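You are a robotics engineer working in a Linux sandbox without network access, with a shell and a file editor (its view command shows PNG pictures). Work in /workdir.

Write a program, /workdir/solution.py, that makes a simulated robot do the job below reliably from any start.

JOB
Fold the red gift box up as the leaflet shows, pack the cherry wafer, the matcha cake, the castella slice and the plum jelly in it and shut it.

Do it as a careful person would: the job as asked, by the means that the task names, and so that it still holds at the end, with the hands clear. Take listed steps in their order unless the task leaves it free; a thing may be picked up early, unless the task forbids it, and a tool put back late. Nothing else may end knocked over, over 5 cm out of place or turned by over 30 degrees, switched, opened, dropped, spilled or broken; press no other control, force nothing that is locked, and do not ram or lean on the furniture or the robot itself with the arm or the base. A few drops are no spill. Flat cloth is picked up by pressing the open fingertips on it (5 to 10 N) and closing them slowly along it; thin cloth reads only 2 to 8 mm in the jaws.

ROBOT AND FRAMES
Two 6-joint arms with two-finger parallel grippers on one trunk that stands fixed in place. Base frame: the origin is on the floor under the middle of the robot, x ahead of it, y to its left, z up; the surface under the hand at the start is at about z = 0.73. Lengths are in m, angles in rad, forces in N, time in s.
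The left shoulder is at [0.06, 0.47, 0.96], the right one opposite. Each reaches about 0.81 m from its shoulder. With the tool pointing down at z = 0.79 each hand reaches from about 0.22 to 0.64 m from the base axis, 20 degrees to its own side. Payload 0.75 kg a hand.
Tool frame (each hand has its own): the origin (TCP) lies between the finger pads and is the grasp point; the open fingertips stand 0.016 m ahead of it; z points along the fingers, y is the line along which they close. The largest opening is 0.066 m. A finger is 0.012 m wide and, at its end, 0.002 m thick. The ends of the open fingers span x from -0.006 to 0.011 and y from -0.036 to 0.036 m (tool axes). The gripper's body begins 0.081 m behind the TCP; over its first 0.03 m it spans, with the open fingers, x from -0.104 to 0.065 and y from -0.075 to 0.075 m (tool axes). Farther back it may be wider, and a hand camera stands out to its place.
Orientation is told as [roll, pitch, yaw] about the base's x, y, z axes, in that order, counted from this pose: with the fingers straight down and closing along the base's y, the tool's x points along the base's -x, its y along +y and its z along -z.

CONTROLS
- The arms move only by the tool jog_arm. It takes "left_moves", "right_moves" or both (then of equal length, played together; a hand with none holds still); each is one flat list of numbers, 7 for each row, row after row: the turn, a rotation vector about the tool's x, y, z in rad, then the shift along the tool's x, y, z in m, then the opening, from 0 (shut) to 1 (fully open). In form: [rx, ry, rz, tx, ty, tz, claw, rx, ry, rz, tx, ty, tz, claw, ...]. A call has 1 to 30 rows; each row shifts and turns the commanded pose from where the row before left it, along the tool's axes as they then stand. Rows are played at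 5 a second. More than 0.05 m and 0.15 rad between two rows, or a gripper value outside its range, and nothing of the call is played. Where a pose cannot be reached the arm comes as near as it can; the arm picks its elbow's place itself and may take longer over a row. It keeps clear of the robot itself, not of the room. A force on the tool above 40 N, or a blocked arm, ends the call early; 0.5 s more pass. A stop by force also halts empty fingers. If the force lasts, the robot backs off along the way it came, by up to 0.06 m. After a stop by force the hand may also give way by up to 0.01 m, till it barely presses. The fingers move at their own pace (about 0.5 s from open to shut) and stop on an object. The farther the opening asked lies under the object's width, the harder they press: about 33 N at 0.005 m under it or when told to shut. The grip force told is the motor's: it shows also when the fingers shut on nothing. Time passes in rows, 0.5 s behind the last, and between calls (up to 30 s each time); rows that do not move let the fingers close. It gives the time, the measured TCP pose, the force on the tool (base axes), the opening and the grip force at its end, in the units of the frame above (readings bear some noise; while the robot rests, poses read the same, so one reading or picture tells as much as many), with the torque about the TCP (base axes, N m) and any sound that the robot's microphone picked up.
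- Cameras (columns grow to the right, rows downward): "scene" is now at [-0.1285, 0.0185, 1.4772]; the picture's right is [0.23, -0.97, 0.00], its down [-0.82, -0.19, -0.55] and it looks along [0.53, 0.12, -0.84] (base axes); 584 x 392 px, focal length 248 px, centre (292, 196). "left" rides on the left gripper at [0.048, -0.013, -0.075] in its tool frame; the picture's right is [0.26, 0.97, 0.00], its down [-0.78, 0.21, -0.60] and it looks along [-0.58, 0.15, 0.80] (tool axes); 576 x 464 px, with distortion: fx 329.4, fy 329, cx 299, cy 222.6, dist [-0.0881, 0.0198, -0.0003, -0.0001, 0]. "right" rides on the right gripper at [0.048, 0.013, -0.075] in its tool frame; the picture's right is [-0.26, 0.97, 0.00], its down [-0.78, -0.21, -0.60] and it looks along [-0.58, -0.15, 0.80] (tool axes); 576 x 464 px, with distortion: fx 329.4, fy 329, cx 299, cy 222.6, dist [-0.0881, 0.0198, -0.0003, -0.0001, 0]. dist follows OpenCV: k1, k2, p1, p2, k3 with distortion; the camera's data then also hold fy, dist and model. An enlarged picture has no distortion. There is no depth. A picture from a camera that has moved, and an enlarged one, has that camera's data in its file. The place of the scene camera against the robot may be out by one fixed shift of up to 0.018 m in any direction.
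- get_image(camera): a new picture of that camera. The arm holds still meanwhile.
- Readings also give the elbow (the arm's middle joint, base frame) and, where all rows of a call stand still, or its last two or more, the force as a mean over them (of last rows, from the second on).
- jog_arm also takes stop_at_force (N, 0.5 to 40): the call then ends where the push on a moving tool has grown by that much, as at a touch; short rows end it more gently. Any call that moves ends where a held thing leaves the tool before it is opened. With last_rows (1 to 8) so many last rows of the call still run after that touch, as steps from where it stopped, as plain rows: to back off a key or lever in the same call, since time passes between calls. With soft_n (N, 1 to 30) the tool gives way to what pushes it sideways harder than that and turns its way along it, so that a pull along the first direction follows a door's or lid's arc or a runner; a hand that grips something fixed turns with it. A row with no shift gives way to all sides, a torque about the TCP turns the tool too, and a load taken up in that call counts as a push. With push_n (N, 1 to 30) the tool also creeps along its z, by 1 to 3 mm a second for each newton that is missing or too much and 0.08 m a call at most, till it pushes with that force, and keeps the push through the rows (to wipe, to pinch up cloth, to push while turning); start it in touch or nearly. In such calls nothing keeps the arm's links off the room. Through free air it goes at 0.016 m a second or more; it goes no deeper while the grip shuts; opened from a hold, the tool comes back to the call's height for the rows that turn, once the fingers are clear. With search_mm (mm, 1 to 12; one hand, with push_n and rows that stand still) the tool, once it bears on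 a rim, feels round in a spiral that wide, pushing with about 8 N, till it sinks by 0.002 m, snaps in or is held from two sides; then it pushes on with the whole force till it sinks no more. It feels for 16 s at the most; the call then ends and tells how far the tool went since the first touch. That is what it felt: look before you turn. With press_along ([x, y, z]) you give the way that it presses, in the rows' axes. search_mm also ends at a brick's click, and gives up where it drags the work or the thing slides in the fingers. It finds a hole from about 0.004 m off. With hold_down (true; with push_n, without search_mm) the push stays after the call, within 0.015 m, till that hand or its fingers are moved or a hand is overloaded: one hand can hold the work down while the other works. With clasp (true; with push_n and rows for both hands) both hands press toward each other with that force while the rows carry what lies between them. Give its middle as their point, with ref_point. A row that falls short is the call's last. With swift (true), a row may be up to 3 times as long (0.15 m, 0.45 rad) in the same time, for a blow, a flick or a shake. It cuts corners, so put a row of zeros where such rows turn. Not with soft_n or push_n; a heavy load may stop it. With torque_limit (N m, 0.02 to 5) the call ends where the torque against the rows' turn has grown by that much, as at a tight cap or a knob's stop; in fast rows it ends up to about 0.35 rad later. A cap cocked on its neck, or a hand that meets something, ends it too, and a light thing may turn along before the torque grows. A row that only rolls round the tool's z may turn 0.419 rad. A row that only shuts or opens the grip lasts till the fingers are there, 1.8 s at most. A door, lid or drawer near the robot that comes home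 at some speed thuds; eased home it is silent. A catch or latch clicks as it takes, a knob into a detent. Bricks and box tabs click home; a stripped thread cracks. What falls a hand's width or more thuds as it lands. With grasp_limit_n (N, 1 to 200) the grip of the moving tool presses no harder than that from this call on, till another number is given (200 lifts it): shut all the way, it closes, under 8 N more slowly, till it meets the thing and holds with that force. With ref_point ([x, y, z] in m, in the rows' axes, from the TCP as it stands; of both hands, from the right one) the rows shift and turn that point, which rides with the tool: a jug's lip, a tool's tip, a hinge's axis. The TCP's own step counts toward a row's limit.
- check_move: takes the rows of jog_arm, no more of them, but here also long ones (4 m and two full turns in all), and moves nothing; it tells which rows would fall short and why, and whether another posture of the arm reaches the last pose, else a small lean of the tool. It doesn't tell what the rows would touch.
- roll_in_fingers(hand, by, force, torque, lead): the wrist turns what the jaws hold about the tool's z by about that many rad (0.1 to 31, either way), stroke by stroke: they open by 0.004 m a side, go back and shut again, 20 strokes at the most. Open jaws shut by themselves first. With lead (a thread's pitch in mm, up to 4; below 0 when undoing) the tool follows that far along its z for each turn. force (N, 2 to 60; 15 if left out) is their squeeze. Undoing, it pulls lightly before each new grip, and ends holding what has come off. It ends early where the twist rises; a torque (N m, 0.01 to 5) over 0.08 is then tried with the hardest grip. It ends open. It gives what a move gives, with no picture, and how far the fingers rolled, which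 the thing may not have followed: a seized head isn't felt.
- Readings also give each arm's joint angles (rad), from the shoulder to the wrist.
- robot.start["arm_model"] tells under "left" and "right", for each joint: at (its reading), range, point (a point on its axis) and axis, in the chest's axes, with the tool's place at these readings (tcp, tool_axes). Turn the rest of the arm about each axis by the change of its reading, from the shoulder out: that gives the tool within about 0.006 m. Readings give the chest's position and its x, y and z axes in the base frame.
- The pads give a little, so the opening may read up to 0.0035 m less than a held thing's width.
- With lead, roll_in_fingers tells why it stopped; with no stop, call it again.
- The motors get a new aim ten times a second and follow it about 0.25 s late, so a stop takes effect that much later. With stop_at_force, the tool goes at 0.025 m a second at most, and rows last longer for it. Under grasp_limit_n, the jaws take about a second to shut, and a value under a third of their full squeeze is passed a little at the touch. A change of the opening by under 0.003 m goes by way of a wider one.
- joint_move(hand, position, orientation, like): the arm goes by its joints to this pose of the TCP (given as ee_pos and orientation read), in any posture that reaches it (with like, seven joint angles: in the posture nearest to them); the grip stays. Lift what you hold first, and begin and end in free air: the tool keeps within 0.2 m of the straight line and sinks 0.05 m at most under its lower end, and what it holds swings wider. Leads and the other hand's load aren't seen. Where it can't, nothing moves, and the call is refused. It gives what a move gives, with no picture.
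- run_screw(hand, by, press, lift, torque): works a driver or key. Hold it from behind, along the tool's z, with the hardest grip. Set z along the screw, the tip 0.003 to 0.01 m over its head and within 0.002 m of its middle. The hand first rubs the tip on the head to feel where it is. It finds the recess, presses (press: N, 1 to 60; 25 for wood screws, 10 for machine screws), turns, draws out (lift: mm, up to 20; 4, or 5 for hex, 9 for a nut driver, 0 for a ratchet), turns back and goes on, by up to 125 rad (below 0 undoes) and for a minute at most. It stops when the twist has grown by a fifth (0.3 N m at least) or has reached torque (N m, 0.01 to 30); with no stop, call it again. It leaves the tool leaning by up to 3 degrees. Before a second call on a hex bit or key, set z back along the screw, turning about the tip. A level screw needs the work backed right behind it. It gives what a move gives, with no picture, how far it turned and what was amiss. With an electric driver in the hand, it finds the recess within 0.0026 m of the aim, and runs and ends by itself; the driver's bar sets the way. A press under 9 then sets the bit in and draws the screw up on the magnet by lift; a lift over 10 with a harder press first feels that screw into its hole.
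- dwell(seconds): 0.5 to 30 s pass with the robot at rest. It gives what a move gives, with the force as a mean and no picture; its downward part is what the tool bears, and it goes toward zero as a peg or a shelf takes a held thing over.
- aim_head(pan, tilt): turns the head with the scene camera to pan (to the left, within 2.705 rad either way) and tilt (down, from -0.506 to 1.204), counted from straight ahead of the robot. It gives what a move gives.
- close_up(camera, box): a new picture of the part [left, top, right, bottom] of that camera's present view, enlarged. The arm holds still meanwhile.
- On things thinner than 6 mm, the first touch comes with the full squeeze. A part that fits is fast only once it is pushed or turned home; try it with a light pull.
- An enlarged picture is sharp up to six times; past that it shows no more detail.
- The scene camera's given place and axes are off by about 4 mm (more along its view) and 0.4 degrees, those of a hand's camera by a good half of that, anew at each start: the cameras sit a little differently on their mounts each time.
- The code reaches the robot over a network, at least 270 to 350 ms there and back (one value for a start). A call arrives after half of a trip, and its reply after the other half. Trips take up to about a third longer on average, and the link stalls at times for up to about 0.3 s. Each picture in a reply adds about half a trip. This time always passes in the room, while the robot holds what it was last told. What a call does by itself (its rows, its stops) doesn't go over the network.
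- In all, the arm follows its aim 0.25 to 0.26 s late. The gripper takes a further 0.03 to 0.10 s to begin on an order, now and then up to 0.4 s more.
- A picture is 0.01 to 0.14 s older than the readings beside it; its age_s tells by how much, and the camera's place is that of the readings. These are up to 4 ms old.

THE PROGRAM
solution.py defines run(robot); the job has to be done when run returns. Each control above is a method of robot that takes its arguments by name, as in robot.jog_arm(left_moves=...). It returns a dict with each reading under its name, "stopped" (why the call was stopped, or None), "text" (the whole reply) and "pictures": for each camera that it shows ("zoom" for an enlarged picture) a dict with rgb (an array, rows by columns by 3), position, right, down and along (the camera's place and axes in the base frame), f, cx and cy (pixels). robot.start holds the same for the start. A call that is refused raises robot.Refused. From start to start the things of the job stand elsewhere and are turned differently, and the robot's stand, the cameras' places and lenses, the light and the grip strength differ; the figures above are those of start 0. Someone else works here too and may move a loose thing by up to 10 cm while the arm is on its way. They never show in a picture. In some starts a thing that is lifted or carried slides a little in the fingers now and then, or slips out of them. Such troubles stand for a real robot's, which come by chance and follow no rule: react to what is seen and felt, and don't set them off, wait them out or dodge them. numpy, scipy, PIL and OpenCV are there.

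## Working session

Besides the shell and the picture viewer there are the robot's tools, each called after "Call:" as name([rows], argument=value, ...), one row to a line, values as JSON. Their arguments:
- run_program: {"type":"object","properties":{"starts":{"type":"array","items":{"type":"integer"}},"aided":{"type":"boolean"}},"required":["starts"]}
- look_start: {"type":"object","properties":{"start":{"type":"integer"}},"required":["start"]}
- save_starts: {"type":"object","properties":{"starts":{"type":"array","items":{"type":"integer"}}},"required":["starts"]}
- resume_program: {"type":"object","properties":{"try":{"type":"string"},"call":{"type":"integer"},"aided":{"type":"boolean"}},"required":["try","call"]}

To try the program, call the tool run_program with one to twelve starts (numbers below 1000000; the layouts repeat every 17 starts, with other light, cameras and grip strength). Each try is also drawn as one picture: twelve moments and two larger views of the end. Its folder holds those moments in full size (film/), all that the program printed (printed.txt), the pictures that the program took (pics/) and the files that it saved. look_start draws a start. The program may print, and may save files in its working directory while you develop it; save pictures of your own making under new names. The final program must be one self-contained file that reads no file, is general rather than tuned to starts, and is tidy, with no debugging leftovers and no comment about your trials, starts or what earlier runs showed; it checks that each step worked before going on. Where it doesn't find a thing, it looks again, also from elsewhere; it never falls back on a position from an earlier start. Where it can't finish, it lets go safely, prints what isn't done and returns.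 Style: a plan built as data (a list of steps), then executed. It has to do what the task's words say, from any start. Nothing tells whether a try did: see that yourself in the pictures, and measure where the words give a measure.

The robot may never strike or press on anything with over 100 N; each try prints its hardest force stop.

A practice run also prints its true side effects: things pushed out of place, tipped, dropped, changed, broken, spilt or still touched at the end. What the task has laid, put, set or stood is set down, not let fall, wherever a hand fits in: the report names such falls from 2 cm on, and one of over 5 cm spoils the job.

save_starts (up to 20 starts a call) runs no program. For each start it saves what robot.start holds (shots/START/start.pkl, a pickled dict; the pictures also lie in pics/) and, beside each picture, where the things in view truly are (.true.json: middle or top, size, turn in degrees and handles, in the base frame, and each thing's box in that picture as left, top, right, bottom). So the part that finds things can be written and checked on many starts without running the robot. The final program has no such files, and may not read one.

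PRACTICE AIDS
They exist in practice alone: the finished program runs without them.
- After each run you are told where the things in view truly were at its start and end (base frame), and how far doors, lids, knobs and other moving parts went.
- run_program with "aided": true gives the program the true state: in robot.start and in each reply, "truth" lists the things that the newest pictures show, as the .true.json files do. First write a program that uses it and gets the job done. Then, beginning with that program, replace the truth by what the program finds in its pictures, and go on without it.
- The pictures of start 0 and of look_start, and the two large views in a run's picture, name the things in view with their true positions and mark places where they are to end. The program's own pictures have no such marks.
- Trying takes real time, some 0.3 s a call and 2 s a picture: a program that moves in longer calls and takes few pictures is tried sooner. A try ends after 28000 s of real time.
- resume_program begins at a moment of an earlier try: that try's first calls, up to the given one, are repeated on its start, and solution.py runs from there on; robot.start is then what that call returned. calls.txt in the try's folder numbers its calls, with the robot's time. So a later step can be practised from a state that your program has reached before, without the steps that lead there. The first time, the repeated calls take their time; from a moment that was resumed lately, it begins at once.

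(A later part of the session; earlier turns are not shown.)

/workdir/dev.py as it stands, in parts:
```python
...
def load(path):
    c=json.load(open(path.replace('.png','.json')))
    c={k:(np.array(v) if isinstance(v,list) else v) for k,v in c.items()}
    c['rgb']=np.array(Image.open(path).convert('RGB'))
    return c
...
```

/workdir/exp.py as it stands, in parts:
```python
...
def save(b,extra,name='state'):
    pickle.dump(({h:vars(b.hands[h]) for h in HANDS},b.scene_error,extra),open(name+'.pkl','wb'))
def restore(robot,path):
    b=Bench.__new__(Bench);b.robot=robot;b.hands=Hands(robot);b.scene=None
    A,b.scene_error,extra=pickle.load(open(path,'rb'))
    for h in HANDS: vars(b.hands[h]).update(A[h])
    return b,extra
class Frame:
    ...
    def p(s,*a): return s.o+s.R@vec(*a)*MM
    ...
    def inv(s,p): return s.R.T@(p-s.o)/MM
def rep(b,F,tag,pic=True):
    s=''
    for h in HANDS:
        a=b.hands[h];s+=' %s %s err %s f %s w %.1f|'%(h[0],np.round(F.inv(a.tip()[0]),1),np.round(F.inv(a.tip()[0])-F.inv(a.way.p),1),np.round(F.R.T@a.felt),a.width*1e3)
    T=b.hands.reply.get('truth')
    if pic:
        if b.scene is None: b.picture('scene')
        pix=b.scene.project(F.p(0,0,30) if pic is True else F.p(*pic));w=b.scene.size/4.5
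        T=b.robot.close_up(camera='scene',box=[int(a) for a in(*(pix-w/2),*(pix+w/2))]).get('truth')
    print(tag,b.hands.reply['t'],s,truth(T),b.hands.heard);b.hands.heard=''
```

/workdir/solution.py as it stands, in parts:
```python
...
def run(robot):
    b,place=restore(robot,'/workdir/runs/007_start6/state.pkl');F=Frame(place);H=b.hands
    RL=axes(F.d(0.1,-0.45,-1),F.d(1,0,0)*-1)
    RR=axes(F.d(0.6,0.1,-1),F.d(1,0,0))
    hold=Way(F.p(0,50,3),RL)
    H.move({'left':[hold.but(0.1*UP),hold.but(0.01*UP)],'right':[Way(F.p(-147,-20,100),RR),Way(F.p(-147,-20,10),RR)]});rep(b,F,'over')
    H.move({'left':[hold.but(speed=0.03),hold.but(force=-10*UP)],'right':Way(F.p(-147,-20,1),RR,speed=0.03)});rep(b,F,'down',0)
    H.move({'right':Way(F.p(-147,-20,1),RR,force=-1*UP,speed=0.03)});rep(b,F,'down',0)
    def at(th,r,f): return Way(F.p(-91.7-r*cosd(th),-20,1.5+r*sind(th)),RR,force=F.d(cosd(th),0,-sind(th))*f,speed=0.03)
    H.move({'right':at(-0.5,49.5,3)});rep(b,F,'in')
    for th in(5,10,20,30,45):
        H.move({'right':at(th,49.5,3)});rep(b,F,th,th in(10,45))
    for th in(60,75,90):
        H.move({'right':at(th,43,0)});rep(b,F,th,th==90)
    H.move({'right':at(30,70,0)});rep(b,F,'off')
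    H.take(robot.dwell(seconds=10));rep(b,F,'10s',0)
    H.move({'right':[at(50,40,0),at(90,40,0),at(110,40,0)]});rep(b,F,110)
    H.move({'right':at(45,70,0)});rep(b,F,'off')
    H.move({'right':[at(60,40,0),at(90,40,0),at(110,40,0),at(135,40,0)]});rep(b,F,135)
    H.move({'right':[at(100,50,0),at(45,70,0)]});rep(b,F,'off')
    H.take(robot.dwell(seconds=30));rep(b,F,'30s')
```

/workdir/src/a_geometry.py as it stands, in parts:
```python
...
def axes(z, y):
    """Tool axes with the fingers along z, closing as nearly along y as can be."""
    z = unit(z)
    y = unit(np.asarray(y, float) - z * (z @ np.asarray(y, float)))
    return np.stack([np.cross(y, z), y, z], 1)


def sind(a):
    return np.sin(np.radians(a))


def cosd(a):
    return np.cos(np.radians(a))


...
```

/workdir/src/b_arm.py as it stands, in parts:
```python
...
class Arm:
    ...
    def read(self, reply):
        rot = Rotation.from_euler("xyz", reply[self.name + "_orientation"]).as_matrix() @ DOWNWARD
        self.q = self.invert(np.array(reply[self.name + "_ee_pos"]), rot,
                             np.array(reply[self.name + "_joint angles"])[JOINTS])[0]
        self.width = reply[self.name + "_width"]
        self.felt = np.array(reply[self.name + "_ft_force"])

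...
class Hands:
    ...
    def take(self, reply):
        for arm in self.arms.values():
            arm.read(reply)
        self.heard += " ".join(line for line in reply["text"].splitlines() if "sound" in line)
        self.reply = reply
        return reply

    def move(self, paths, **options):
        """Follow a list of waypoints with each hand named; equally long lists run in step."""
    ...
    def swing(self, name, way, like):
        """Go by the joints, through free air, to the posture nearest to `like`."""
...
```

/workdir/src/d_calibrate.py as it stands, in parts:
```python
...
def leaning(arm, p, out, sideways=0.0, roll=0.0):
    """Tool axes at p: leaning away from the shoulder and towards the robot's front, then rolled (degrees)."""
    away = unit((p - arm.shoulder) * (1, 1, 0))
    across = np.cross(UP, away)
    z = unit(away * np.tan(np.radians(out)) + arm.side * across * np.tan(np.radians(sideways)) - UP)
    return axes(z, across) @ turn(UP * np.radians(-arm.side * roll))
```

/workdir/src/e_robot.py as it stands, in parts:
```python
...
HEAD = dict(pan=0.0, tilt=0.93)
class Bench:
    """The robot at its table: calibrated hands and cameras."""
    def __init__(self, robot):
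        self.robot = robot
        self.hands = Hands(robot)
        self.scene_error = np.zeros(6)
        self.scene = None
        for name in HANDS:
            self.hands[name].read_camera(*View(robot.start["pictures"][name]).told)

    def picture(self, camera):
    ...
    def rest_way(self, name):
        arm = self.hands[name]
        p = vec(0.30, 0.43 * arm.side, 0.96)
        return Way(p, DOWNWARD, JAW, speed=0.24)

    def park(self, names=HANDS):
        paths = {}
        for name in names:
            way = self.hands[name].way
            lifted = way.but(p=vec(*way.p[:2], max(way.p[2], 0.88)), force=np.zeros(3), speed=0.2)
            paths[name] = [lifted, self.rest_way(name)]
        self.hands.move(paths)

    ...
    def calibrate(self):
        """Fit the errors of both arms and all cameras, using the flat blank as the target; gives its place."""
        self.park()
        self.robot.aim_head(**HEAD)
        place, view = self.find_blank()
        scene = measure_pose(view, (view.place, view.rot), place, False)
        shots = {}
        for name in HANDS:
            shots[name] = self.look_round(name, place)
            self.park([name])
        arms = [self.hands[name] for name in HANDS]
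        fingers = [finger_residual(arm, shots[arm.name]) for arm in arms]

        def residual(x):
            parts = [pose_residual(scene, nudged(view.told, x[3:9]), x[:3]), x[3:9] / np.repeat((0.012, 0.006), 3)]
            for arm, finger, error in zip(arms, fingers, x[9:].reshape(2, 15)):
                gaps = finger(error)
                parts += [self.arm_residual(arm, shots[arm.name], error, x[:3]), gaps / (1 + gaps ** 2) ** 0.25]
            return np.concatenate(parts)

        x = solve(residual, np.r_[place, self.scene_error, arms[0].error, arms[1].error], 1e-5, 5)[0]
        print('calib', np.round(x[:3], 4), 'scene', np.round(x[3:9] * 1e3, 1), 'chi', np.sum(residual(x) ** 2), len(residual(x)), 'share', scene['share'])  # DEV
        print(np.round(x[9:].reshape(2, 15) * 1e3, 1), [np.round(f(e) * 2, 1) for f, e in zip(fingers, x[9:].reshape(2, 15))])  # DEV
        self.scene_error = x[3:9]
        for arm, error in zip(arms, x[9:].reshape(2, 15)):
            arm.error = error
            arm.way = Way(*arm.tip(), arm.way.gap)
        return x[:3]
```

```bash
cd /workdir; cat runs/008*/printed.txt; head -c 2500 runs/008*/calls.txt; ls runs/008*/ runs/007*; sed -n 28,40p runs/008*/calls.txt | cut -c1-300
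```

```text
over 73.8  l [ 1.2 44.9 24.5] err [ 1.2 -5.1 11.5] f [-5.  5.  3.] w 0.0| r [-141.8  -15.8   18.3] err [5.2 4.2 8.3] f [-3. -5.  2.] w 0.1| box [0.454, -0.016, 0.731] 5 tilt 0 
down 76.9  l [-1.  48.4  6.2] err [-1.  -1.6  3.2] f [-5.  5.  8.] w 0.0| r [-142.4  -14.4   10.1] err [4.6 5.6 9.1] f [-3. -6.  2.] w 0.1| box [0.454, -0.016, 0.731] 5 tilt 0 
down 78.0  l [-0.9 48.4  6.2] err [-0.9 -1.6  3.2] f [-5.  4.  8.] w 0.0| r [-142.2  -14.6   10. ] err [4.8 5.4 9. ] f [-3. -4.  2.] w 0.1| box [0.454, -0.016, 0.731] 5 tilt 0 
in 79.3  l [-0.9 48.4  6.2] err [-0.9 -1.6  3.2] f [-4.  5.  9.] w 0.0| r [-121.5  -23.1   13.5] err [19.7 -3.1 12.4] f [-4. -5.  2.] w 0.1| box [0.454, -0.016, 0.731] 5 tilt 0 
5 80.8  l [-0.9 48.2  6.1] err [-0.9 -1.8  3.1] f [-5.  3.  9.] w 0.0| r [-120.6  -23.8   19.6] err [20.4 -3.8 13.8] f [ 3.  3. -4.] w 0.1| box [0.454, -0.016, 0.731] 5 tilt 0 
10 81.9  l [-1.  48.2  6.1] err [-1.  -1.8  3.1] f [-5.  5.  9.] w 0.0| r [-119.8  -24.    23.2] err [20.6 -4.  13.1] f [ 4.  5. -4.] w 0.1| box [0.454, -0.016, 0.731] 5 tilt 0 
20 83.6  l [-1.  48.2  6.1] err [-1.  -1.8  3.1] f [-5.  4. 10.] w 0.0| r [-119.3  -23.    30.6] err [18.9 -3.  12.2] f [ 4.  6. -5.] w 0.1| box [0.454, -0.016, 0.731] 5 tilt 0 
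30 84.9  l [-1.  48.2  6.1] err [-1.  -1.8  3.1] f [-4.  4. 10.] w 0.0| r [-116.7  -21.9   39.7] err [17.8 -1.9 13.4] f [ 1.  3. -5.] w 0.1| box [0.454, -0.016, 0.731] 5 tilt 0 
45 86.4  l [-0.9 48.2  6.1] err [-0.9 -1.8  3.1] f [-4.  4.  9.] w 0.0| r [-114.3  -23.5   46.1] err [12.4 -3.5  9.6] f [-1. -2. -4.] w 0.1| box [0.454, -0.016, 0.731] 5 tilt 0 
60 88.3  l [-0.9 48.2  6.1] err [-0.9 -1.8  3.1] f [-3.  4. 10.] w 0.0| r [-109.7  -17.    48.8] err [ 3.5  3.  10. ] f [-4. -5.  1.] w 0.1| box [0.454, -0.016, 0.731] 5 tilt 0 
75 89.6  l [-0.9 48.2  6.1] err [-0.9 -1.8  3.1] f [-2.  5.  9.] w 0.0| r [-99.7 -15.7  53.4] err [ 3.1  4.3 10.4] f [-4. -6.  2.] w 0.1| box [0.454, -0.016, 0.731] 5 tilt 0 
90 91.1  l [-0.8 48.1  6.1] err [-0.8 -1.9  3.1] f [-4.  3.  9.] w 0.0| r [-87.6 -16.2  55. ] err [ 4.1  3.8 10.5] f [-3. -5.  1.] w 0.1| box [0.454, -0.016, 0.731] 5 tilt 0 
off 94.8  l [-0.8 48.1  6.1] err [-0.8 -1.9  3.1] f [-3.  3. 10.] w 0.0| r [-148.4  -13.4   47.5] err [ 3.9  6.6 11. ] f [ 3.  7. -4.] w 0.1| box [0.454, -0.016, 0.731] 5 tilt 0 
10s 106.2  l [-0.6 47.9  6.1] err [-0.6 -2.1  3.1] f [-2.  3.  9.] w 0.0| r [-149.4  -13.9   48.5] err [ 2.9  6.1 12. ] f [ 2.  3. -3.] w 0.1| box [0.454, -0.016, 0.731] 5 tilt 0 
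110 109.9  l [-0.6 47.9  6.1] err [-0.6 -2.1  3.1] f [-2.  3.  9.] w 0.0| r [-73.9 -15.5  49.3] err [ 4.2  4.5 10.2] f [-5. -5.  2.] w 0.1| box [0.454, -0.016, 0.731] 5 tilt 0 
off 113.5  l [-0.6 47.8  6.1] err [-0.6 -2.2  3.1] f [-3.  2.  9.] w 0.0| r [-137.5  -16.7   62.1] err [ 3.7  3.3 11.1] f [ 3.  6. -4.] w 0.1| box [0.454, -0.016, 0.731] 5 tilt 0 
135 118.1  l [-0.6 47.6  6.2] err [-0.6 -2.4  3.2] f [-1.  2.  9.] w 0.0| r [-58.8 -16.1  40.9] err [ 4.6  3.9 11.1] f [-5. -5.  3.] w 0.1| box [0.454, -0.016, 0.731] 5 tilt 0 
off 122.5  l [-0.6 47.6  6.2] err [-0.6 -2.4  3.2] f [-2.  3.  9.] w 0.0| r [-136.8  -14.9   62.2] err [ 4.4  5.1 11.2] f [ 3.  6. -4.] w 0.1| box [0.454, -0.016, 0.731] 5 tilt 0 
30s 153.9  l [-0.4 47.4  6.2] err [-0.4 -2.6  3.2] f [-2.  1.  8.] w 0.0| r [-138.9  -15.    64.1] err [ 2.3  5.  13.1] f [ 2.  1. -2.] w 0.1| box [0.454, -0.016, 0.731] 5 tilt 0 
1 2.5 s jog_arm
2 3.9 s aim_head
3 4.2 s get_image
4 5.1 s close_up
5 8.4 s jog_arm
6 8.8 s get_image
7 12.4 s jog_arm
8 12.6 s get_image
9 15.6 s jog_arm
10 15.9 s get_image
11 20.5 s jog_arm
12 20.7 s get_image
13 24.8 s jog_arm
14 25.1 s get_image
15 28.1 s jog_arm
16 28.3 s get_image
17 32.1 s jog_arm
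18 32.4 s get_image
19 37.2 s jog_arm
20 40.1 s jog_arm
21 40.4 s get_image
22 44.0 s jog_arm
23 44.2 s get_image
24 47.2 s jog_arm
25 47.6 s get_image
26 52.0 s jog_arm
27 52.1 s get_image
28 56.1 s jog_arm
29 56.5 s get_image
30 59.8 s jog_arm
31 59.9 s get_image
32 64.1 s jog_arm
33 64.4 s get_image
34 69.0 s jog_arm
35 73.8 s jog_arm
36 74.1 s get_image
37 74.7 s close_up
38 76.9 s jog_arm
39 78.0 s jog_arm
40 79.3 s jog_arm
41 79.7 s close_up
42 80.8 s jog_arm
43 81.9 s jog_arm
44 82.2 s close_up
45 83.6 s jog_arm
46 84.9 s jog_arm
47 86.4 s jog_arm
48 86.7 s close_up
49 88.3 s jog_arm
50 89.6 s jog_arm
51 91.1 s jog_arm
52 91.5 s close_up
53 94.8 s jog_arm
54 95.1 s close_up
55 106.2 s dwell
56 109.9 s jog_arm
57 110.2 s close_up
58 113.5 s jog_arm
59 113.8 s close_up
60 118.1 s jog_arm
61 118.5 s close_up
62 122.5 s jog_arm
63 122.9 s close_up
64 153.9 s dwell
65 154.3 s close_up
runs/007_start6:
calls.txt
film
film.png
pics
printed.txt
solution.py
state.pkl

runs/008_start6/:
calls.txt
film
film.png
pics
printed.txt
solution.py
28 56.1 s jog_arm
29 56.5 s get_image
30 59.8 s jog_arm
31 59.9 s get_image
32 64.1 s jog_arm
33 64.4 s get_image
34 69.0 s jog_arm
35 73.8 s jog_arm
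36 74.1 s get_image
37 74.7 s close_up
38 76.9 s jog_arm
39 78.0 s jog_arm
40 79.3 s jog_arm
```

```bash
cd /workdir; cat servo2.py | head -70; python3 - <<'E'
import pickle
for s in (0,6,7,10):
    d=pickle.load(open(f'shots/{s}/start.pkl','rb'))
    print(s,[ (k,d[k]) for k in d if 'ee_pos' in k or 'orient' in k])
E
```

```text
import pickle,sys,glob
from kin import *
from servo import grav
np.set_printoptions(linewidth=200,suppress=True,precision=1)
for d in glob.glob('runs/005*')[:2]:
  st,log=pickle.load(open(d+'/log.pkl','rb'))
  for h in('left','right'):
    ch=Chain(st,h)
    for sem in(0,1,0.5):
      E=[];C=[]
      for i,(prev,qc,n,r,r2) in enumerate(log):
        if i%16==0: pc,Rc=ch.fk(prev[h])
        p0,Rp=ch.fk(prev[h])
        for k in range(1,n+1):
            p,R=ch.fk(prev[h]+(qc[h]-prev[h])*k/n);rv=rotvec(Rp.T@R);t=Rp.T@(p-p0);p0,Rp=p,R
            pc=pc+Rc@rot(rv*sem)@t;Rc=Rc@rot(rv)
        q=ch.ik(*pose(r,h),joints(r,h))[0];qq=ch.ik(pc,Rc,qc[h])[0];g=grav(ch,q);s=np.sign(qc[h]-prev[h])
        e=qq-q-s*(np.array([5,1.7,3.5,3,1.7,3])+1.9*abs(g))/1e3+3.25e-3*g
        E.append(e*1e3);J=ch.fk(q,True)[2];C.append(J@e*1e3)
      print(d,h,sem,np.mean(E,0),np.std(E,0),np.mean(C,0),np.std(C,0))
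      if sem==0 and h=='left' and d.endswith('6'): print(np.c_[E,C,[np.sign(l[1][h]-l[0][h]) for l in log],[l[2] for l in log]][:32])
0 [('left_ee_pos', [0.2803, 0.0724, 1.0525]), ('left_orientation', [0.019, 0.011, -0.005]), ('right_ee_pos', [0.3238, -0.1402, 0.9921]), ('right_orientation', [-0.018, 0.012, 0.005])]
6 [('left_ee_pos', [0.3608, 0.2101, 1.0103]), ('left_orientation', [0.014, 0.018, -0.003]), ('right_ee_pos', [0.3309, -0.1218, 0.9889]), ('right_orientation', [-0.017, 0.014, 0.005])]
7 [('left_ee_pos', [0.3509, 0.2269, 1.0623]), ('left_orientation', [0.013, 0.014, -0.004]), ('right_ee_pos', [0.285, -0.0408, 1.0589]), ('right_orientation', [-0.019, 0.012, 0.007])]
10 [('left_ee_pos', [0.3632, 0.2075, 1.0493]), ('left_orientation', [0.016, 0.016, -0.002]), ('right_ee_pos', [0.3211, -0.1471, 1.0243]), ('right_orientation', [-0.016, 0.014, 0.004])]
```

```bash
cd /workdir; python3 - <<'E'
import re
s=open('src/e_robot.py').read()
s=s.replace('''        self.park()
        self.robot.aim_head(**HEAD)''','''        for name in HANDS:
            self.hands.swing(name, self.rest_way(name), self.hands[name].q)
        self.robot.aim_head(**HEAD)''')
open('src/e_robot.py','w').write(s)
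s=open('solution.py').read()
s=s.replace("b,place=restore(robot,'/workdir/runs/007_start6/state.pkl');F","b=Bench(robot);place=b.calibrate();save(b,place);F")
open('solution.py','w').write(s)
E
```

```text
(no output)
```

Call:
run_program(starts=[6], aided=true)

```text
start 6: the program ran to its end; ended at 161 s after 65 calls; force stops 0; side effects: gb box is still touched; picture: runs/009_start6/film.png
truly, at the start (base frame, m): red gift box middle [0.454, -0.016, 0.731], turned 5.0 degrees; cherry wafer middle [0.376, 0.439, 0.743], turned -66.0 degrees; red gift box inside top [0.454, -0.014, 0.733], turned 5.0 degrees; matcha cake middle [0.369, -0.412, 0.743], turned 13.0 degrees; castella slice middle [0.469, 0.476, 0.743], turned -71.0 degrees; plum jelly middle [0.341, -0.316, 0.743], turned 22.0 degrees; red gift box left front ear middle [0.349, -0.134, 0.731], turned to -0.0 degrees (shut 90.0, open 0.0); red gift box left side middle [0.339, -0.027, 0.731], turned to 0.0 degrees (shut 90.0, open 0.0); red gift box left lid wing middle [0.329, 0.183, 0.731], turned to 0.0 degrees (shut 90.0, open 0.0); red gift box front wall middle [0.464, -0.121, 0.731], turned to -0.0 degrees (shut 90.0, open 0.0); red gift box lid middle [0.434, 0.19, 0.731], turned to 0.0 degrees (shut 90.0, open 0.0); red gift box wall top middle [0.466, -0.148, 0.731], turned to -0.0 degrees (shut 90.0, open 0.0); red gift box inner wall middle [0.469, -0.175, 0.731], turned to 0.0 degrees (shut 90.0, open 0.0); red gift box lid flap middle [0.425, 0.285, 0.731], turned to 0.0 degrees (shut 90.0, open 0.0); red gift box left back ear middle [0.329, 0.078, 0.731], turned to 0.0 degrees (shut 90.0, open 0.0); red gift box back wall middle [0.444, 0.09, 0.731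], turned to -0.0 degrees (shut 90.0, open 0.0)
truly, at the end (base frame, m): red gift box middle [0.456, -0.016, 0.731], turned 6.0 degrees; cherry wafer middle [0.376, 0.439, 0.743], turned -66.0 degrees; red gift box inside top [0.456, -0.014, 0.733], turned 6.0 degrees; matcha cake middle [0.369, -0.412, 0.743], turned 13.0 degrees; castella slice middle [0.469, 0.476, 0.743], turned -71.0 degrees; plum jelly middle [0.341, -0.316, 0.743], turned 22.0 degrees; red gift box back wall middle [0.445, 0.089, 0.731], turned to 0.1 degrees (shut 90.0, open 0.0); red gift box left side middle [0.341, -0.028, 0.732], turned to 0.1 degrees (shut 90.0, open 0.0); red gift box left front ear middle [0.353, -0.135, 0.732], turned to 0.2 degrees (shut 90.0, open 0.0); red gift box left back ear middle [0.33, 0.077, 0.732], turned to 0.1 degrees (shut 90.0, open 0.0); red gift box right back ear middle [0.56, 0.101, 0.732], turned to 0.1 degrees (shut 90.0, open 0.0); red gift box right side middle [0.571, -0.004, 0.732], turned to 0.1 degrees (shut 90.0, open 0.0); red gift box lid middle [0.435, 0.189, 0.732], turned to -0.1 degrees (shut 90.0, open 0.0); red gift box front wall middle [0.467, -0.121, 0.732], turned to 0.2 degrees (shut 90.0, open 0.0); red gift box left lid wing middle [0.329, 0.181, 0.732], turned to 0.0 degrees (shut 90.0, open 0.0); red gift box wall top middle [0.47, -0.148, 0.732], turned to -0.0 degrees (shut 90.0, open 0.0)
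truly, parts that move: red gift box left front ear turns from 90 (shut) to 0 (open) degrees: -0 at the start, -0 to 0.2 on the way, 0.2 at the end; red gift box left side turns from 90 (shut) to 0 (open) degrees: 0 at the start, 0 to 0.1 on the way, 0.1 at the end; red gift box left lid wing turns from 90 (shut) to 0 (open) degrees: 0 at the start, 0 to 0 on the way, 0 at the end; red gift box front wall turns from 90 (shut) to 0 (open) degrees: -0 at the start, -0 to 0.2 on the way, 0.2 at the end; red gift box lid turns from 90 (shut) to 0 (open) degrees: 0 at the start, -0.1 to 0 on the way, -0.1 at the end; red gift box wall top turns from 90 (shut) to 0 (open) degrees: -0 at the start, -0 to -0 on the way, -0 at the end; red gift box inner wall turns from 90 (shut) to 0 (open) degrees: 0 at the start, 0 to 0 on the way, -0 at the end; red gift box lid flap turns from 90 (shut) to 0 (open) degrees: 0 at the start, 0 to 0 on the way, 0 at the end
 tilt 0 
10 88.1  l [-0.5 46.4  6.2] err [-0.5 -3.6  3.2] f [-2.  2. 16.] w 0.1| r [-128.1  -26.3   12.2] err [12.3 -6.3  2.1] f [ 3.  5. -4.] w 0.1| box [0.456, -0.016, 0.731] 6 tilt 0 
20 89.9  l [-0.5 46.4  6.2] err [-0.5 -3.6  3.2] f [-1.  2. 14.] w 0.1| r [-126.   -26.1   21.5] err [12.2 -6.1  3.1] f [ 4.  6. -4.] w 0.1| box [0.456, -0.016, 0.731] 6 tilt 0 
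30 91.2  l [-0.5 46.4  6.2] err [-0.5 -3.6  3.2] f [-1.  2. 14.] w 0.1| r [-122.2  -27.5   26.5] err [12.4 -7.5  0.2] f [-1. -0. -4.] w 0.1| box [0.456, -0.016, 0.731] 6 tilt 0 
45 92.6  l [-0.5 46.4  6.2] err [-0.5 -3.6  3.2] f [-2.  1. 15.] w 0.1| r [-117.6  -26.9   36. ] err [ 9.1 -6.9 -0.5] f [-0. -1. -5.] w 0.1| box [0.456, -0.016, 0.731] 6 tilt 0 
60 94.6  l [-0.5 46.4  6.2] err [-0.5 -3.6  3.2] f [-2.  2. 15.] w 0.1| r [-113.1  -21.5   38.8] err [ 0.1 -1.5  0.1] f [-2. -4.  2.] w 0.1| box [0.456, -0.016, 0.731] 6 tilt 0 
75 95.9  l [-0.5 46.4  6.2] err [-0.5 -3.6  3.2] f [-2.  2. 15.] w 0.1| r [-103.6  -21.5   42.7] err [-0.8 -1.5 -0.4] f [-3. -5.  1.] w 0.1| box [0.456, -0.016, 0.731] 6 tilt 0 
90 97.1  l [-0.5 46.4  6.2] err [-0.5 -3.6  3.2] f [-1.  2. 14.] w 0.1| r [-92.8 -22.1  43.7] err [-1.1 -2.1 -0.8] f [-4. -6.  2.] w 0.1| box [0.456, -0.016, 0.731] 6 tilt 0 
off 100.7  l [-0.5 46.4  6.2] err [-0.5 -3.6  3.2] f [-2.  1. 14.] w 0.1| r [-152.5  -20.    36.2] err [-0.2 -0.  -0.3] f [ 3.  5. -4.] w 0.1| box [0.456, -0.016, 0.731] 6 tilt 0 
10s 112.1  l [-0.4 46.4  6.2] err [-0.4 -3.6  3.2] f [ 0.  1. 14.] w 0.1| r [-153.9  -20.6   36.8] err [-1.6 -0.6  0.3] f [ 2.  3. -3.] w 0.1| box [0.456, -0.016, 0.731] 6 tilt 0 
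110 115.8  l [-0.4 46.3  6.2] err [-0.4 -3.7  3.2] f [-2.  1. 16.] w 0.1| r [-78.1 -22.1  38.8] err [-0.1 -2.1 -0.2] f [-4. -5.  2.] w 0.1| box [0.456, -0.016, 0.731] 6 tilt 0 
off 119.5  l [-0.4 46.3  6.2] err [-0.4 -3.7  3.2] f [-0.  1. 14.] w 0.1| r [-141.2  -17.8   52.4] err [0.  2.2 1.4] f [ 5.  7. -4.] w 0.1| box [0.456, -0.016, 0.731] 6 tilt 0 
135 124.4  l [-0.4 46.3  6.2] err [-0.4 -3.7  3.2] f [-2.  1. 14.] w 0.1| r [-65.  -20.4  29.4] err [-1.6 -0.4 -0.4] f [-4. -5.  3.] w 0.1| box [0.456, -0.016, 0.731] 6 tilt 0 
off 128.8  l [-0.4 46.3  6.2] err [-0.4 -3.7  3.2] f [-1.  1. 15.] w 0.1| r [-139.8  -20.    51.9] err [1.4 0.  0.9] f [ 3.  6. -4.] w 0.1| box [0.456, -0.016, 0.731] 6 tilt 0 
30s 160.2  l [ 0.1 46.3  6.1] err [ 0.1 -3.7  3.1] f [-1.  1. 16.] w 0.1| r [-142.2  -20.3   54.2] err [-1.  -0.3  3.2] f [ 1.  1. -2.] w 0.1| box [0.456, -0.016, 0.731] 6 tilt 0
```

```bash
cd /workdir; sed -n 15,32p runs/009*/printed.txt | cut -c1-220; ls runs/009*/pics | tail -14; python3 dev.py 3 0.7 $(ls runs/009*/pics/*zoom.png | sed -n 2,7p)
```

```text
calib [ 0.4599 -0.0151  0.0993] scene [ -1.6   0.6 -11.5   0.3   0.5  -4.4] chi 46.47459686182538 186 share 0.9903846153846154
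[[-21.4  -4.4   3.7  49.  -34.6 -63.7  -2.3   1.    0.8   1.7   1.   -1.   -0.5   2.3   0.5]
 [ -9.4   7.9  -2.3  20.3 -14.6  19.    3.   -1.3   3.1   1.2  -1.6   0.6  -0.7  -0.5   1.2]] [array([-1.5, -1.1, -1. , -0.9, -0.8, -0.9, -0.6, -0.6, -0.7, -1. , -0.3,  0.1,  0.1,  0.2,  0.6, -1.3, -1.6, -1.2, -0.7, -0.3
over 80.3  l [-2.8 47.7 11.8] err [-2.8 -2.3 -1.2] f [-5.  6.  2.] w 0.1| r [-146.6  -20.     8.1] err [ 0.4 -0.  -1.9] f [-4. -4.  2.] w 0.1| box [0.454, -0.016, 0.731] 5 tilt 0 
down 82.9  l [-1.6 45.8  6. ] err [-1.6 -4.2  3. ] f [-0.  1. 14.] w 0.1| r [-146.5  -19.2    2.1] err [0.5 0.8 1.1] f [-7. -9.  9.] w 0.1| box [0.454, -0.016, 0.731] 5 tilt 0 
down 84.2  l [-1.5 45.9  6. ] err [-1.5 -4.1  3. ] f [-2.  2. 14.] w 0.1| r [-146.3  -19.1    2.1] err [0.7 0.9 1.1] f [-5. -7. 12.] w 0.1| box [0.454, -0.016, 0.731] 5 tilt 0 
in 85.4  l [-0.9 46.2  6.1] err [-0.9 -3.8  3.1] f [-1.  1. 14.] w 0.1| r [-139.4  -18.8    2. ] err [1.8 1.2 0.9] f [-9. -5.  4.] w 0.1| box [0.456, -0.016, 0.731] 6 tilt 0 
5 87.0  l [-0.5 46.4  6.1] err [-0.5 -3.6  3.1] f [-2.  2. 16.] w 0.1| r [-131.   -24.6    7.9] err [10.  -4.6  2.1] f [ 2.  4. -4.] w 0.1| box [0.456, -0.016, 0.731] 6 tilt 0 
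10 88.1  l [-0.5 46.4  6.2] err [-0.5 -3.6  3.2] f [-2.  2. 16.] w 0.1| r [-128.1  -26.3   12.2] err [12.3 -6.3  2.1] f [ 3.  5. -4.] w 0.1| box [0.456, -0.016, 0.731] 6 tilt 0 
20 89.9  l [-0.5 46.4  6.2] err [-0.5 -3.6  3.2] f [-1.  2. 14.] w 0.1| r [-126.   -26.1   21.5] err [12.2 -6.1  3.1] f [ 4.  6. -4.] w 0.1| box [0.456, -0.016, 0.731] 6 tilt 0 
30 91.2  l [-0.5 46.4  6.2] err [-0.5 -3.6  3.2] f [-1.  2. 14.] w 0.1| r [-122.2  -27.5   26.5] err [12.4 -7.5  0.2] f [-1. -0. -4.] w 0.1| box [0.456, -0.016, 0.731] 6 tilt 0 
45 92.6  l [-0.5 46.4  6.2] err [-0.5 -3.6  3.2] f [-2.  1. 15.] w 0.1| r [-117.6  -26.9   36. ] err [ 9.1 -6.9 -0.5] f [-0. -1. -5.] w 0.1| box [0.456, -0.016, 0.731] 6 tilt 0 
60 94.6  l [-0.5 46.4  6.2] err [-0.5 -3.6  3.2] f [-2.  2. 15.] w 0.1| r [-113.1  -21.5   38.8] err [ 0.1 -1.5  0.1] f [-2. -4.  2.] w 0.1| box [0.456, -0.016, 0.731] 6 tilt 0 
75 95.9  l [-0.5 46.4  6.2] err [-0.5 -3.6  3.2] f [-2.  2. 15.] w 0.1| r [-103.6  -21.5   42.7] err [-0.8 -1.5 -0.4] f [-3. -5.  1.] w 0.1| box [0.456, -0.016, 0.731] 6 tilt 0 
90 97.1  l [-0.5 46.4  6.2] err [-0.5 -3.6  3.2] f [-1.  2. 14.] w 0.1| r [-92.8 -22.1  43.7] err [-1.1 -2.1 -0.8] f [-4. -6.  2.] w 0.1| box [0.456, -0.016, 0.731] 6 tilt 0 
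off 100.7  l [-0.5 46.4  6.2] err [-0.5 -3.6  3.2] f [-2.  1. 14.] w 0.1| r [-152.5  -20.    36.2] err [-0.2 -0.  -0.3] f [ 3.  5. -4.] w 0.1| box [0.456, -0.016, 0.731] 6 tilt 0 
10s 112.1  l [-0.4 46.4  6.2] err [-0.4 -3.6  3.2] f [ 0.  1. 14.] w 0.1| r [-153.9  -20.6   36.8] err [-1.6 -0.6  0.3] f [ 2.  3. -3.] w 0.1| box [0.456, -0.016, 0.731] 6 tilt 0 
110 115.8  l [-0.4 46.3  6.2] err [-0.4 -3.7  3.2] f [-2.  1. 16.] w 0.1| r [-78.1 -22.1  38.8] err [-0.1 -2.1 -0.2] f [-4. -5.  2.] w 0.1| box [0.456, -0.016, 0.731] 6 tilt 0 
065_zoom.json
065_zoom.png
067_zoom.json
067_zoom.png
071_zoom.json
071_zoom.png
074_zoom.json
074_zoom.png
076_zoom.json
076_zoom.png
079_zoom.json
079_zoom.png
082_zoom.json
082_zoom.png
```

View /workdir/pics/s.png

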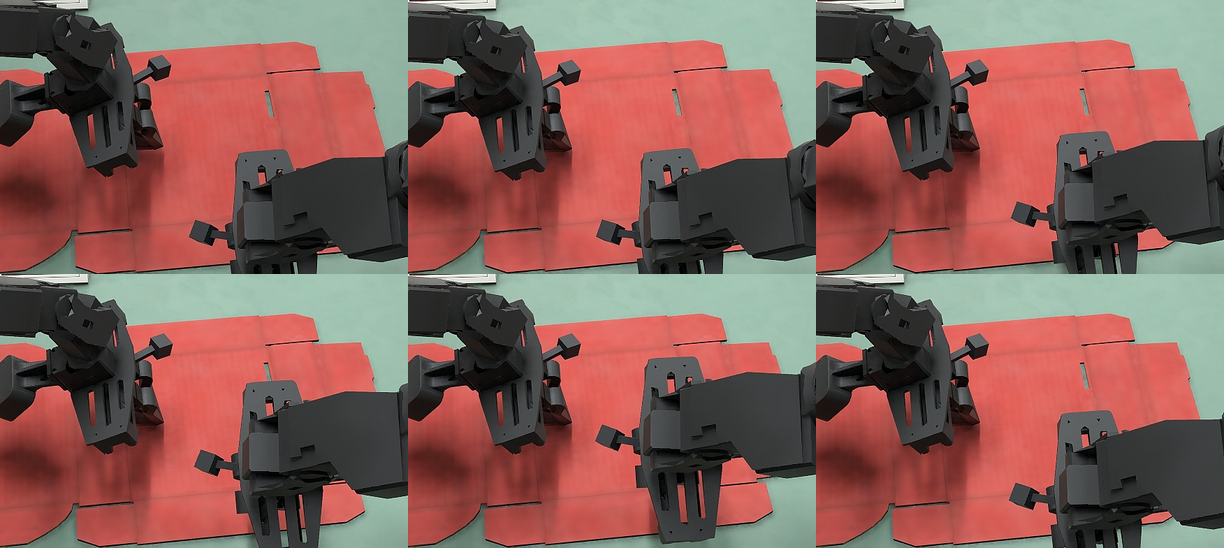

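```bash
cd /workdir; sed -n 33,37p runs/009*/calls.txt; python3 - <<'E'
s=open('exp.py').read()
s=s.replace("def rep(b,F,tag,pic=True):\n    s=''\n    for h in HANDS:","def rep(b,F,tag,pic=True,hands=HANDS):\n    s=''\n    for h in hands:")
open('exp.py','w').write(s)
E
cat > solution.py <<'E'
import sys;sys.path.insert(0,'/workdir')
from exp import *
def run(robot):
    b,place=restore(robot,'/workdir/runs/009_start6/state.pkl');F=Frame(place);H=b.hands
    RL=axes(F.d(0.0,-0.45,-1),F.d(0,1,0))
    RL=axes(F.d(0.0,-0.45,-1),F.d(-1,0,0))
    RR=axes(F.d(0.45,0.0,-1),F.d(1,0,0))
    hold=Way(F.p(30,40,5),RL,0.05)
    def fw(p,**k): return Way(p+RR[:,1]*JAW/2,RR,JAW,**k)
    R=['right']
    H.move({'left':[hold.but(0.1*UP),hold.but(0.01*UP)],'right':[fw(F.p(-147,-20,100)),fw(F.p(-147,-20,10))]})
    H.move({'left':[hold.but(speed=0.03),hold.but(force=-10*UP)],'right':fw(F.p(-147,-20,0.5),speed=0.03)});rep(b,F,'down')
    def at(th,r,f): return fw(F.p(-91.7-r*cosd(th),-20,1.0+r*sind(th)),force=F.d(cosd(th),0,-sind(th))*f,speed=0.03)
    H.move({'right':[at(0,49,0),at(0,49,2.5)]});rep(b,F,'in',1,R)
    for th in(3,6,10,20,30,45,60):
        H.move({'right':at(th,49,2.5)});rep(b,F,th,th in(10,45),R)
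    H.move({'right':at(60,70,0)});rep(b,F,'off',1,R)
    H.take(robot.dwell(seconds=10));rep(b,F,'10s',0,R)
E
sed -i 's/F.p(0,0,30) if pic is True/F.p(0,0,30) if pic in (True,1)/' exp.py
```

```text
33 66.4 s jog_arm
34 66.7 s get_image
35 71.5 s jog_arm
36 80.3 s jog_arm
37 80.7 s close_up
```

Call:
resume_program(try="009_start6", call=35, aided=true)

```text
start 6: the program ran to its end; ended at 103 s after 18 calls; force stops 0; side effects: gb box is still touched; picture: runs/010_start6/film.png
truly, at the start (base frame, m): red gift box middle [0.454, -0.016, 0.731], turned 5.0 degrees; cherry wafer middle [0.376, 0.439, 0.743], turned -66.0 degrees; red gift box inside top [0.454, -0.014, 0.733], turned 5.0 degrees; matcha cake middle [0.369, -0.412, 0.743], turned 13.0 degrees; castella slice middle [0.469, 0.476, 0.743], turned -71.0 degrees; plum jelly middle [0.341, -0.316, 0.743], turned 22.0 degrees; red gift box left front ear middle [0.349, -0.134, 0.731], turned to -0.0 degrees (shut 90.0, open 0.0); red gift box left side middle [0.339, -0.027, 0.731], turned to 0.0 degrees (shut 90.0, open 0.0); red gift box left lid wing middle [0.329, 0.183, 0.731], turned to 0.0 degrees (shut 90.0, open 0.0); red gift box front wall middle [0.464, -0.121, 0.731], turned to -0.0 degrees (shut 90.0, open 0.0); red gift box lid middle [0.434, 0.19, 0.731], turned to 0.0 degrees (shut 90.0, open 0.0); red gift box wall top middle [0.466, -0.148, 0.731], turned to -0.0 degrees (shut 90.0, open 0.0); red gift box inner wall middle [0.469, -0.175, 0.731], turned to 0.0 degrees (shut 90.0, open 0.0); red gift box lid flap middle [0.425, 0.285, 0.731], turned to 0.0 degrees (shut 90.0, open 0.0); red gift box left back ear middle [0.329, 0.078, 0.731],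 turned to 0.0 degrees (shut 90.0, open 0.0); red gift box back wall middle [0.444, 0.09, 0.731], turned to -0.0 degrees (shut 90.0, open 0.0)
truly, at the end (base frame, m): red gift box middle [0.456, -0.016, 0.731], turned 6.0 degrees; cherry wafer middle [0.376, 0.439, 0.743], turned -66.0 degrees; red gift box inside top [0.456, -0.014, 0.733], turned 6.0 degrees; matcha cake middle [0.369, -0.412, 0.743], turned 13.0 degrees; castella slice middle [0.469, 0.476, 0.743], turned -71.0 degrees; plum jelly middle [0.341, -0.316, 0.743], turned 22.0 degrees; red gift box back wall middle [0.445, 0.09, 0.731], turned to 0.1 degrees (shut 90.0, open 0.0); red gift box left side middle [0.341, -0.027, 0.732], turned to 0.7 degrees (shut 90.0, open 0.0); red gift box right side middle [0.571, -0.004, 0.732], turned to 0.1 degrees (shut 90.0, open 0.0); red gift box right back ear middle [0.56, 0.101, 0.732], turned to 0.1 degrees (shut 90.0, open 0.0); red gift box left front ear middle [0.352, -0.134, 0.732], turned to 0.1 degrees (shut 90.0, open 0.0); red gift box front wall middle [0.467, -0.121, 0.732], turned to -0.0 degrees (shut 90.0, open 0.0); red gift box left back ear middle [0.33, 0.077, 0.732], turned to 0.0 degrees (shut 90.0, open 0.0); red gift box lid middle [0.435, 0.19, 0.732], turned to -0.0 degrees (shut 90.0, open 0.0); red gift box wall top middle [0.469, -0.148, 0.732], turned to -0.0 degrees (shut 90.0, open 0.0); red gift box right front ear middle [0.582, -0.111, 0.732], turned to -0.0 degrees (shut 90.0, open 0.0)
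truly, parts that move: red gift box left front ear turns from 90 (shut) to 0 (open) degrees: -0 at the start, -0 to 0.1 on the way, 0.1 at the end; red gift box left side turns from 90 (shut) to 0 (open) degrees: 0 at the start, 0 to 0.9 on the way, 0.7 at the end; red gift box left lid wing turns from 90 (shut) to 0 (open) degrees: 0 at the start, 0 to 0 on the way, 0 at the end; red gift box front wall turns from 90 (shut) to 0 (open) degrees: -0 at the start, -0 to -0 on the way, -0 at the end; red gift box lid turns from 90 (shut) to 0 (open) degrees: 0 at the start, 0 to 0 on the way, -0 at the end; red gift box wall top turns from 90 (shut) to 0 (open) degrees: -0 at the start, -0 to -0 on the way, -0 at the end; red gift box inner wall turns from 90 (shut) to 0 (open) degrees: 0 at the start, 0 to 0 on the way, -0 at the end; red gift box lid flap turns from 90 (shut) to 0 (open) degrees: 0 at the start, 0 to 0 on the way, 0 at the end
down 77.4  l [28.7 36.8  6.6] err [-1.3 -3.2  1.6] f [-4.  2. 14.] w 50.0| r [-116.3  -19.6   15.3] err [0.6 0.4 1.2] f [-8. -9.  9.] w 66.0| box [0.454, -0.016, 0.731] 5 tilt 0 
in 80.0  r [-108.   -18.7   15.6] err [2.6 1.3 1.1] f [-9. -7.  4.] w 66.0| box [0.455, -0.016, 0.731] 6 tilt 0 
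3 81.6  r [-108.   -19.3   16.6] err [ 2.5  0.7 -0.5] f [-2.  8. -5.] w 66.0| box [0.456, -0.016, 0.731] 6 tilt 0; Lside 0.9 
6 82.6  r [-97.7 -26.   22.7] err [12.6 -6.   3.1] f [ 4.  6. -4.] w 66.0| box [0.456, -0.016, 0.731] 6 tilt 0; Lside 0.8 
10 83.7  r [-95.9 -25.7  27.2] err [14.  -5.7  4.1] f [ 3.  7. -4.] w 66.0| box [0.456, -0.016, 0.731] 6 tilt 0; Lside 0.8 
20 85.5  r [-95.1 -26.6  33.5] err [12.5 -6.6  2.2] f [-1. -2. -4.] w 66.0| box [0.456, -0.016, 0.731] 6 tilt 0; Lside 0.8 
30 86.7  r [-93.5 -26.1  39.7] err [10.5 -6.1  0.6] f [-1. -1. -4.] w 66.0| box [0.456, -0.016, 0.731] 6 tilt 0; Lside 0.7 
45 88.2  r [-88.7 -26.3  48. ] err [ 7.6 -6.3 -1.2] f [-1. -0. -4.] w 66.0| box [0.456, -0.016, 0.731] 6 tilt 0; Lside 0.7 
60 90.1  r [-81.7 -25.4  55.7] err [ 4.4 -5.4 -1.3] f [ 0. -0. -5.] w 66.0| box [0.456, -0.016, 0.731] 6 tilt 0; Lside 0.7 
off 91.8  r [-96.1 -20.2  75.1] err [ 0.5 -0.2 -0. ] f [ 4.  6. -3.] w 66.0| box [0.456, -0.016, 0.731] 6 tilt 0; Lside 0.7 
10s 103.2  r [-97.5 -20.6  76.3] err [-0.9 -0.6  1.2] f [ 2.  4. -3.] w 66.0| box [0.456, -0.016, 0.731] 6 tilt 0; Lside 0.7
```

```bash
cd /workdir; cat >> exp.py <<'E'
def ang(b,name):
    for t in b.hands.reply.get('truth') or []:
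        if t['name']=='red gift box '+name: return t.get('now')
def boxpos(b):
    for t in b.hands.reply.get('truth') or []:
        if t['name']=='red gift box': return t['centre'],t['yaw']
E
cat > solution.py <<'E'
import sys;sys.path.insert(0,'/workdir')
from exp import *
def run(robot):
    b,place=restore(robot,'/workdir/runs/009_start6/state.pkl');F=Frame(place);H=b.hands
    b.picture('scene')
    hold=Way(F.p(45,5,4),leaning(H['left'],F.p(45,5,4),25),0.06)
    H.move({'left':[hold.but(0.1*UP),hold.but(0.01*UP)]})
    H.move({'left':[hold.but(speed=0.03),hold.but(force=-18*UP)]})
    for lean,f,sp in[(25,1,.01),(25,5,.01),(10,1,.01),(10,2.5,.01),(10,5,.01),(55,1,.01),(55,2.5,.01),(55,5,.01),(25,2.5,.1),(25,8,.01)]:
        RR=axes(F.d(sind(lean),0.0,-cosd(lean)),F.d(1,0,0));z0=2.2*sind(lean)+0.8
        def fw(p,**k): return Way(p+RR[:,1]*JAW/2,RR,JAW,**k)
        def at(th,r,f): return fw(F.p(-91.7-r*cosd(th),0,z0+r*sind(th)),force=F.d(cosd(th),0,-sind(th))*f,speed=sp)
        def cur(): p,r=H['right'].tip();return F.inv(p-r[:,1]*JAW/2)
        try: H.move({'right':[fw(F.p(-147,0,60)),fw(F.p(-147,0,8)),fw(F.p(-147,0,z0),speed=0.03),at(0,49,0),at(0,49,f)]})
        except Trouble as e: print(lean,e);continue
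        o=['%.1f,%.1f'%(cur()[0],cur()[2])]
        for th in((1.5,3,4.5,6,9,15,25) if sp<.05 else (25,)):
            H.move({'right':at(th,49,f)});o.append('%.1f,%.1f:%s'%(cur()[0],cur()[2],ang(b,'left side')))
            if cur()[0]>-134 and (ang(b,'left side') or 0)<5: break
        H.move({'right':[fw(F.p(-147,0,40))]})
        print(lean,f,sp,' '.join(o),'off',ang(b,'left side'),boxpos(b))
        H.move({'right':[fw(F.p(-130,0,40)),fw(F.p(-130,0,4),speed=0.05),fw(F.p(-130,0,3),force=-3*UP)]})
E
```

```text
(no output)
```

Call:
resume_program(try="009_start6", call=35, aided=true)

```text
start 6: the program ran to its end; ended at 166 s after 56 calls; force stops 0; side effects: gb box is still touched; picture: runs/011_start6/film.png
truly, at the start (base frame, m): red gift box middle [0.454, -0.016, 0.731], turned 5.0 degrees; cherry wafer middle [0.376, 0.439, 0.743], turned -66.0 degrees; red gift box inside top [0.454, -0.014, 0.733], turned 5.0 degrees; matcha cake middle [0.369, -0.412, 0.743], turned 13.0 degrees; castella slice middle [0.469, 0.476, 0.743], turned -71.0 degrees; plum jelly middle [0.341, -0.316, 0.743], turned 22.0 degrees; red gift box left front ear middle [0.349, -0.134, 0.731], turned to -0.0 degrees (shut 90.0, open 0.0); red gift box left side middle [0.339, -0.027, 0.731], turned to 0.0 degrees (shut 90.0, open 0.0); red gift box left lid wing middle [0.329, 0.183, 0.731], turned to 0.0 degrees (shut 90.0, open 0.0); red gift box front wall middle [0.464, -0.121, 0.731], turned to -0.0 degrees (shut 90.0, open 0.0); red gift box lid middle [0.434, 0.19, 0.731], turned to 0.0 degrees (shut 90.0, open 0.0); red gift box wall top middle [0.466, -0.148, 0.731], turned to -0.0 degrees (shut 90.0, open 0.0); red gift box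 inner wall middle [0.469, -0.175, 0.731], turned to 0.0 degrees (shut 90.0, open 0.0); red gift box lid flap middle [0.425, 0.285, 0.731], turned to 0.0 degrees (shut 90.0, open 0.0); red gift box left back ear middle [0.329, 0.078, 0.731], turned to 0.0 degrees (shut 90.0, open 0.0); red gift box back wall middle [0.444, 0.09, 0.731], turned to -0.0 degrees (shut 90.0, open 0.0)
truly, at the end (base frame, m): red gift box middle [0.465, -0.013, 0.731], turned 8.0 degrees; cherry wafer middle [0.376, 0.439, 0.743], turned -66.0 degrees; red gift box inside top [0.465, -0.011, 0.733], turned 8.0 degrees; matcha cake middle [0.369, -0.412, 0.743], turned 13.0 degrees; castella slice middle [0.469, 0.476, 0.743], turned -71.0 degrees; plum jelly middle [0.341, -0.316, 0.743], turned 22.0 degrees; red gift box left side middle [0.35, -0.029, 0.732], turned to 0.0 degrees (shut 90.0, open 0.0); red gift box right side middle [0.579, 0.004, 0.732], turned to 0.2 degrees (shut 90.0, open 0.0); red gift box left front ear middle [0.366, -0.135, 0.732], turned to 0.3 degrees (shut 90.0, open 0.0); red gift box back wall middle [0.45, 0.092, 0.731], turned to 0.1 degrees (shut 90.0, open 0.0); red gift box left back ear middle [0.336, 0.075, 0.732], turned to 0.6 degrees (shut 90.0, open 0.0); red gift box front wall middle [0.48, -0.117, 0.732], turned to 0.6 degrees (shut 90.0, open 0.0); red gift box right back ear middle [0.564, 0.108, 0.732], turned to 0.1 degrees (shut 90.0, open 0.0); red gift box right front ear middle [0.595, -0.102, 0.732], turned to 0.2 degrees (shut 90.0, open 0.0); red gift box wall top middle [0.484, -0.144, 0.732], turned to -0.0 degrees (shut 90.0, open 0.0); red gift box inner wall middle [0.488, -0.171, 0.732], turned to -0.0 degrees (shut 90.0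, open 0.0)
truly, parts that move: red gift box left front ear turns from 90 (shut) to 0 (open) degrees: -0 at the start, -0 to 0.3 on the way, 0.3 at the end; red gift box left side turns from 90 (shut) to 0 (open) degrees: 0 at the start, -0.1 to 13.1 on the way, 0 at the end; red gift box left lid wing turns from 90 (shut) to 0 (open) degrees: 0 at the start, 0 to 0 on the way, 0 at the end; red gift box front wall turns from 90 (shut) to 0 (open) degrees: -0 at the start, -0 to 0.6 on the way, 0.6 at the end; red gift box lid turns from 90 (shut) to 0 (open) degrees: 0 at the start, 0 to 0 on the way, 0 at the end; red gift box wall top turns from 90 (shut) to 0 (open) degrees: -0 at the start, -0 to -0 on the way, -0 at the end; red gift box inner wall turns from 90 (shut) to 0 (open) degrees: 0 at the start, 0 to 0 on the way, -0 at the end; red gift box lid flap turns from 90 (shut) to 0 (open) degrees: 0 at the start, 0 to 0 on the way, 0 at the end
25 1 0.01 -140.0,2.1 -139.8,2.1:0.0 -139.7,2.3:0.2 -139.7,3.0:0.3 -139.6,3.8:0.3 -136.6,9.0:0.3 -134.4,14.5:0.3 -131.2,22.5:0.3 off 0.3 ([0.454, -0.016, 0.731], 5.0)
25 5 0.01 -137.5,2.3 -136.9,2.3:0.1 -136.6,3.8:1.9 -136.7,4.1:1.6 -136.5,4.9:1.6 -136.1,5.4:1.5 -135.3,9.4:6.4 -134.3,14.9:13.0 off 0.0 ([0.457, -0.015, 0.731], 6.0)
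10 1 0.01 -136.9,1.5 -136.8,3.0:0.3 -136.5,4.1:0.2 -132.7,5.8:0.1 off 0.1 ([0.457, -0.015, 0.731], 6.0)
10 2.5 0.01 -136.3,1.6 -136.3,1.7:0.1 -136.3,2.2:1.2 -136.3,3.4:2.7 -136.3,4.4:3.9 -136.2,5.3:5.0 -126.7,13.7:0.5 off 0.5 ([0.457, -0.015, 0.731], 6.0)
10 5 0.01 -135.7,1.2 -134.9,1.2:0.1 -134.7,1.6:0.6 -134.9,2.8:2.1 -134.7,3.8:3.1 -134.6,4.7:4.1 -133.9,8.2:8.3 -123.8,16.5:0.0 off 0.0 ([0.458, -0.014, 0.731], 7.0)
55 the right hand cannot reach [ 0.332 -0.028  0.817]
55 the right hand cannot reach [ 0.332 -0.028  0.817]
55 the right hand cannot reach [ 0.332 -0.028  0.817]
25 2.5 0.1 -134.5,2.6 -124.4,24.0:0.0 off 0.0 ([0.459, -0.014, 0.731], 7.0)
25 8 0.01 -128.3,4.3 -127.6,4.8:0.8 off 0.0 ([0.465, -0.013, 0.731], 8.0)
```

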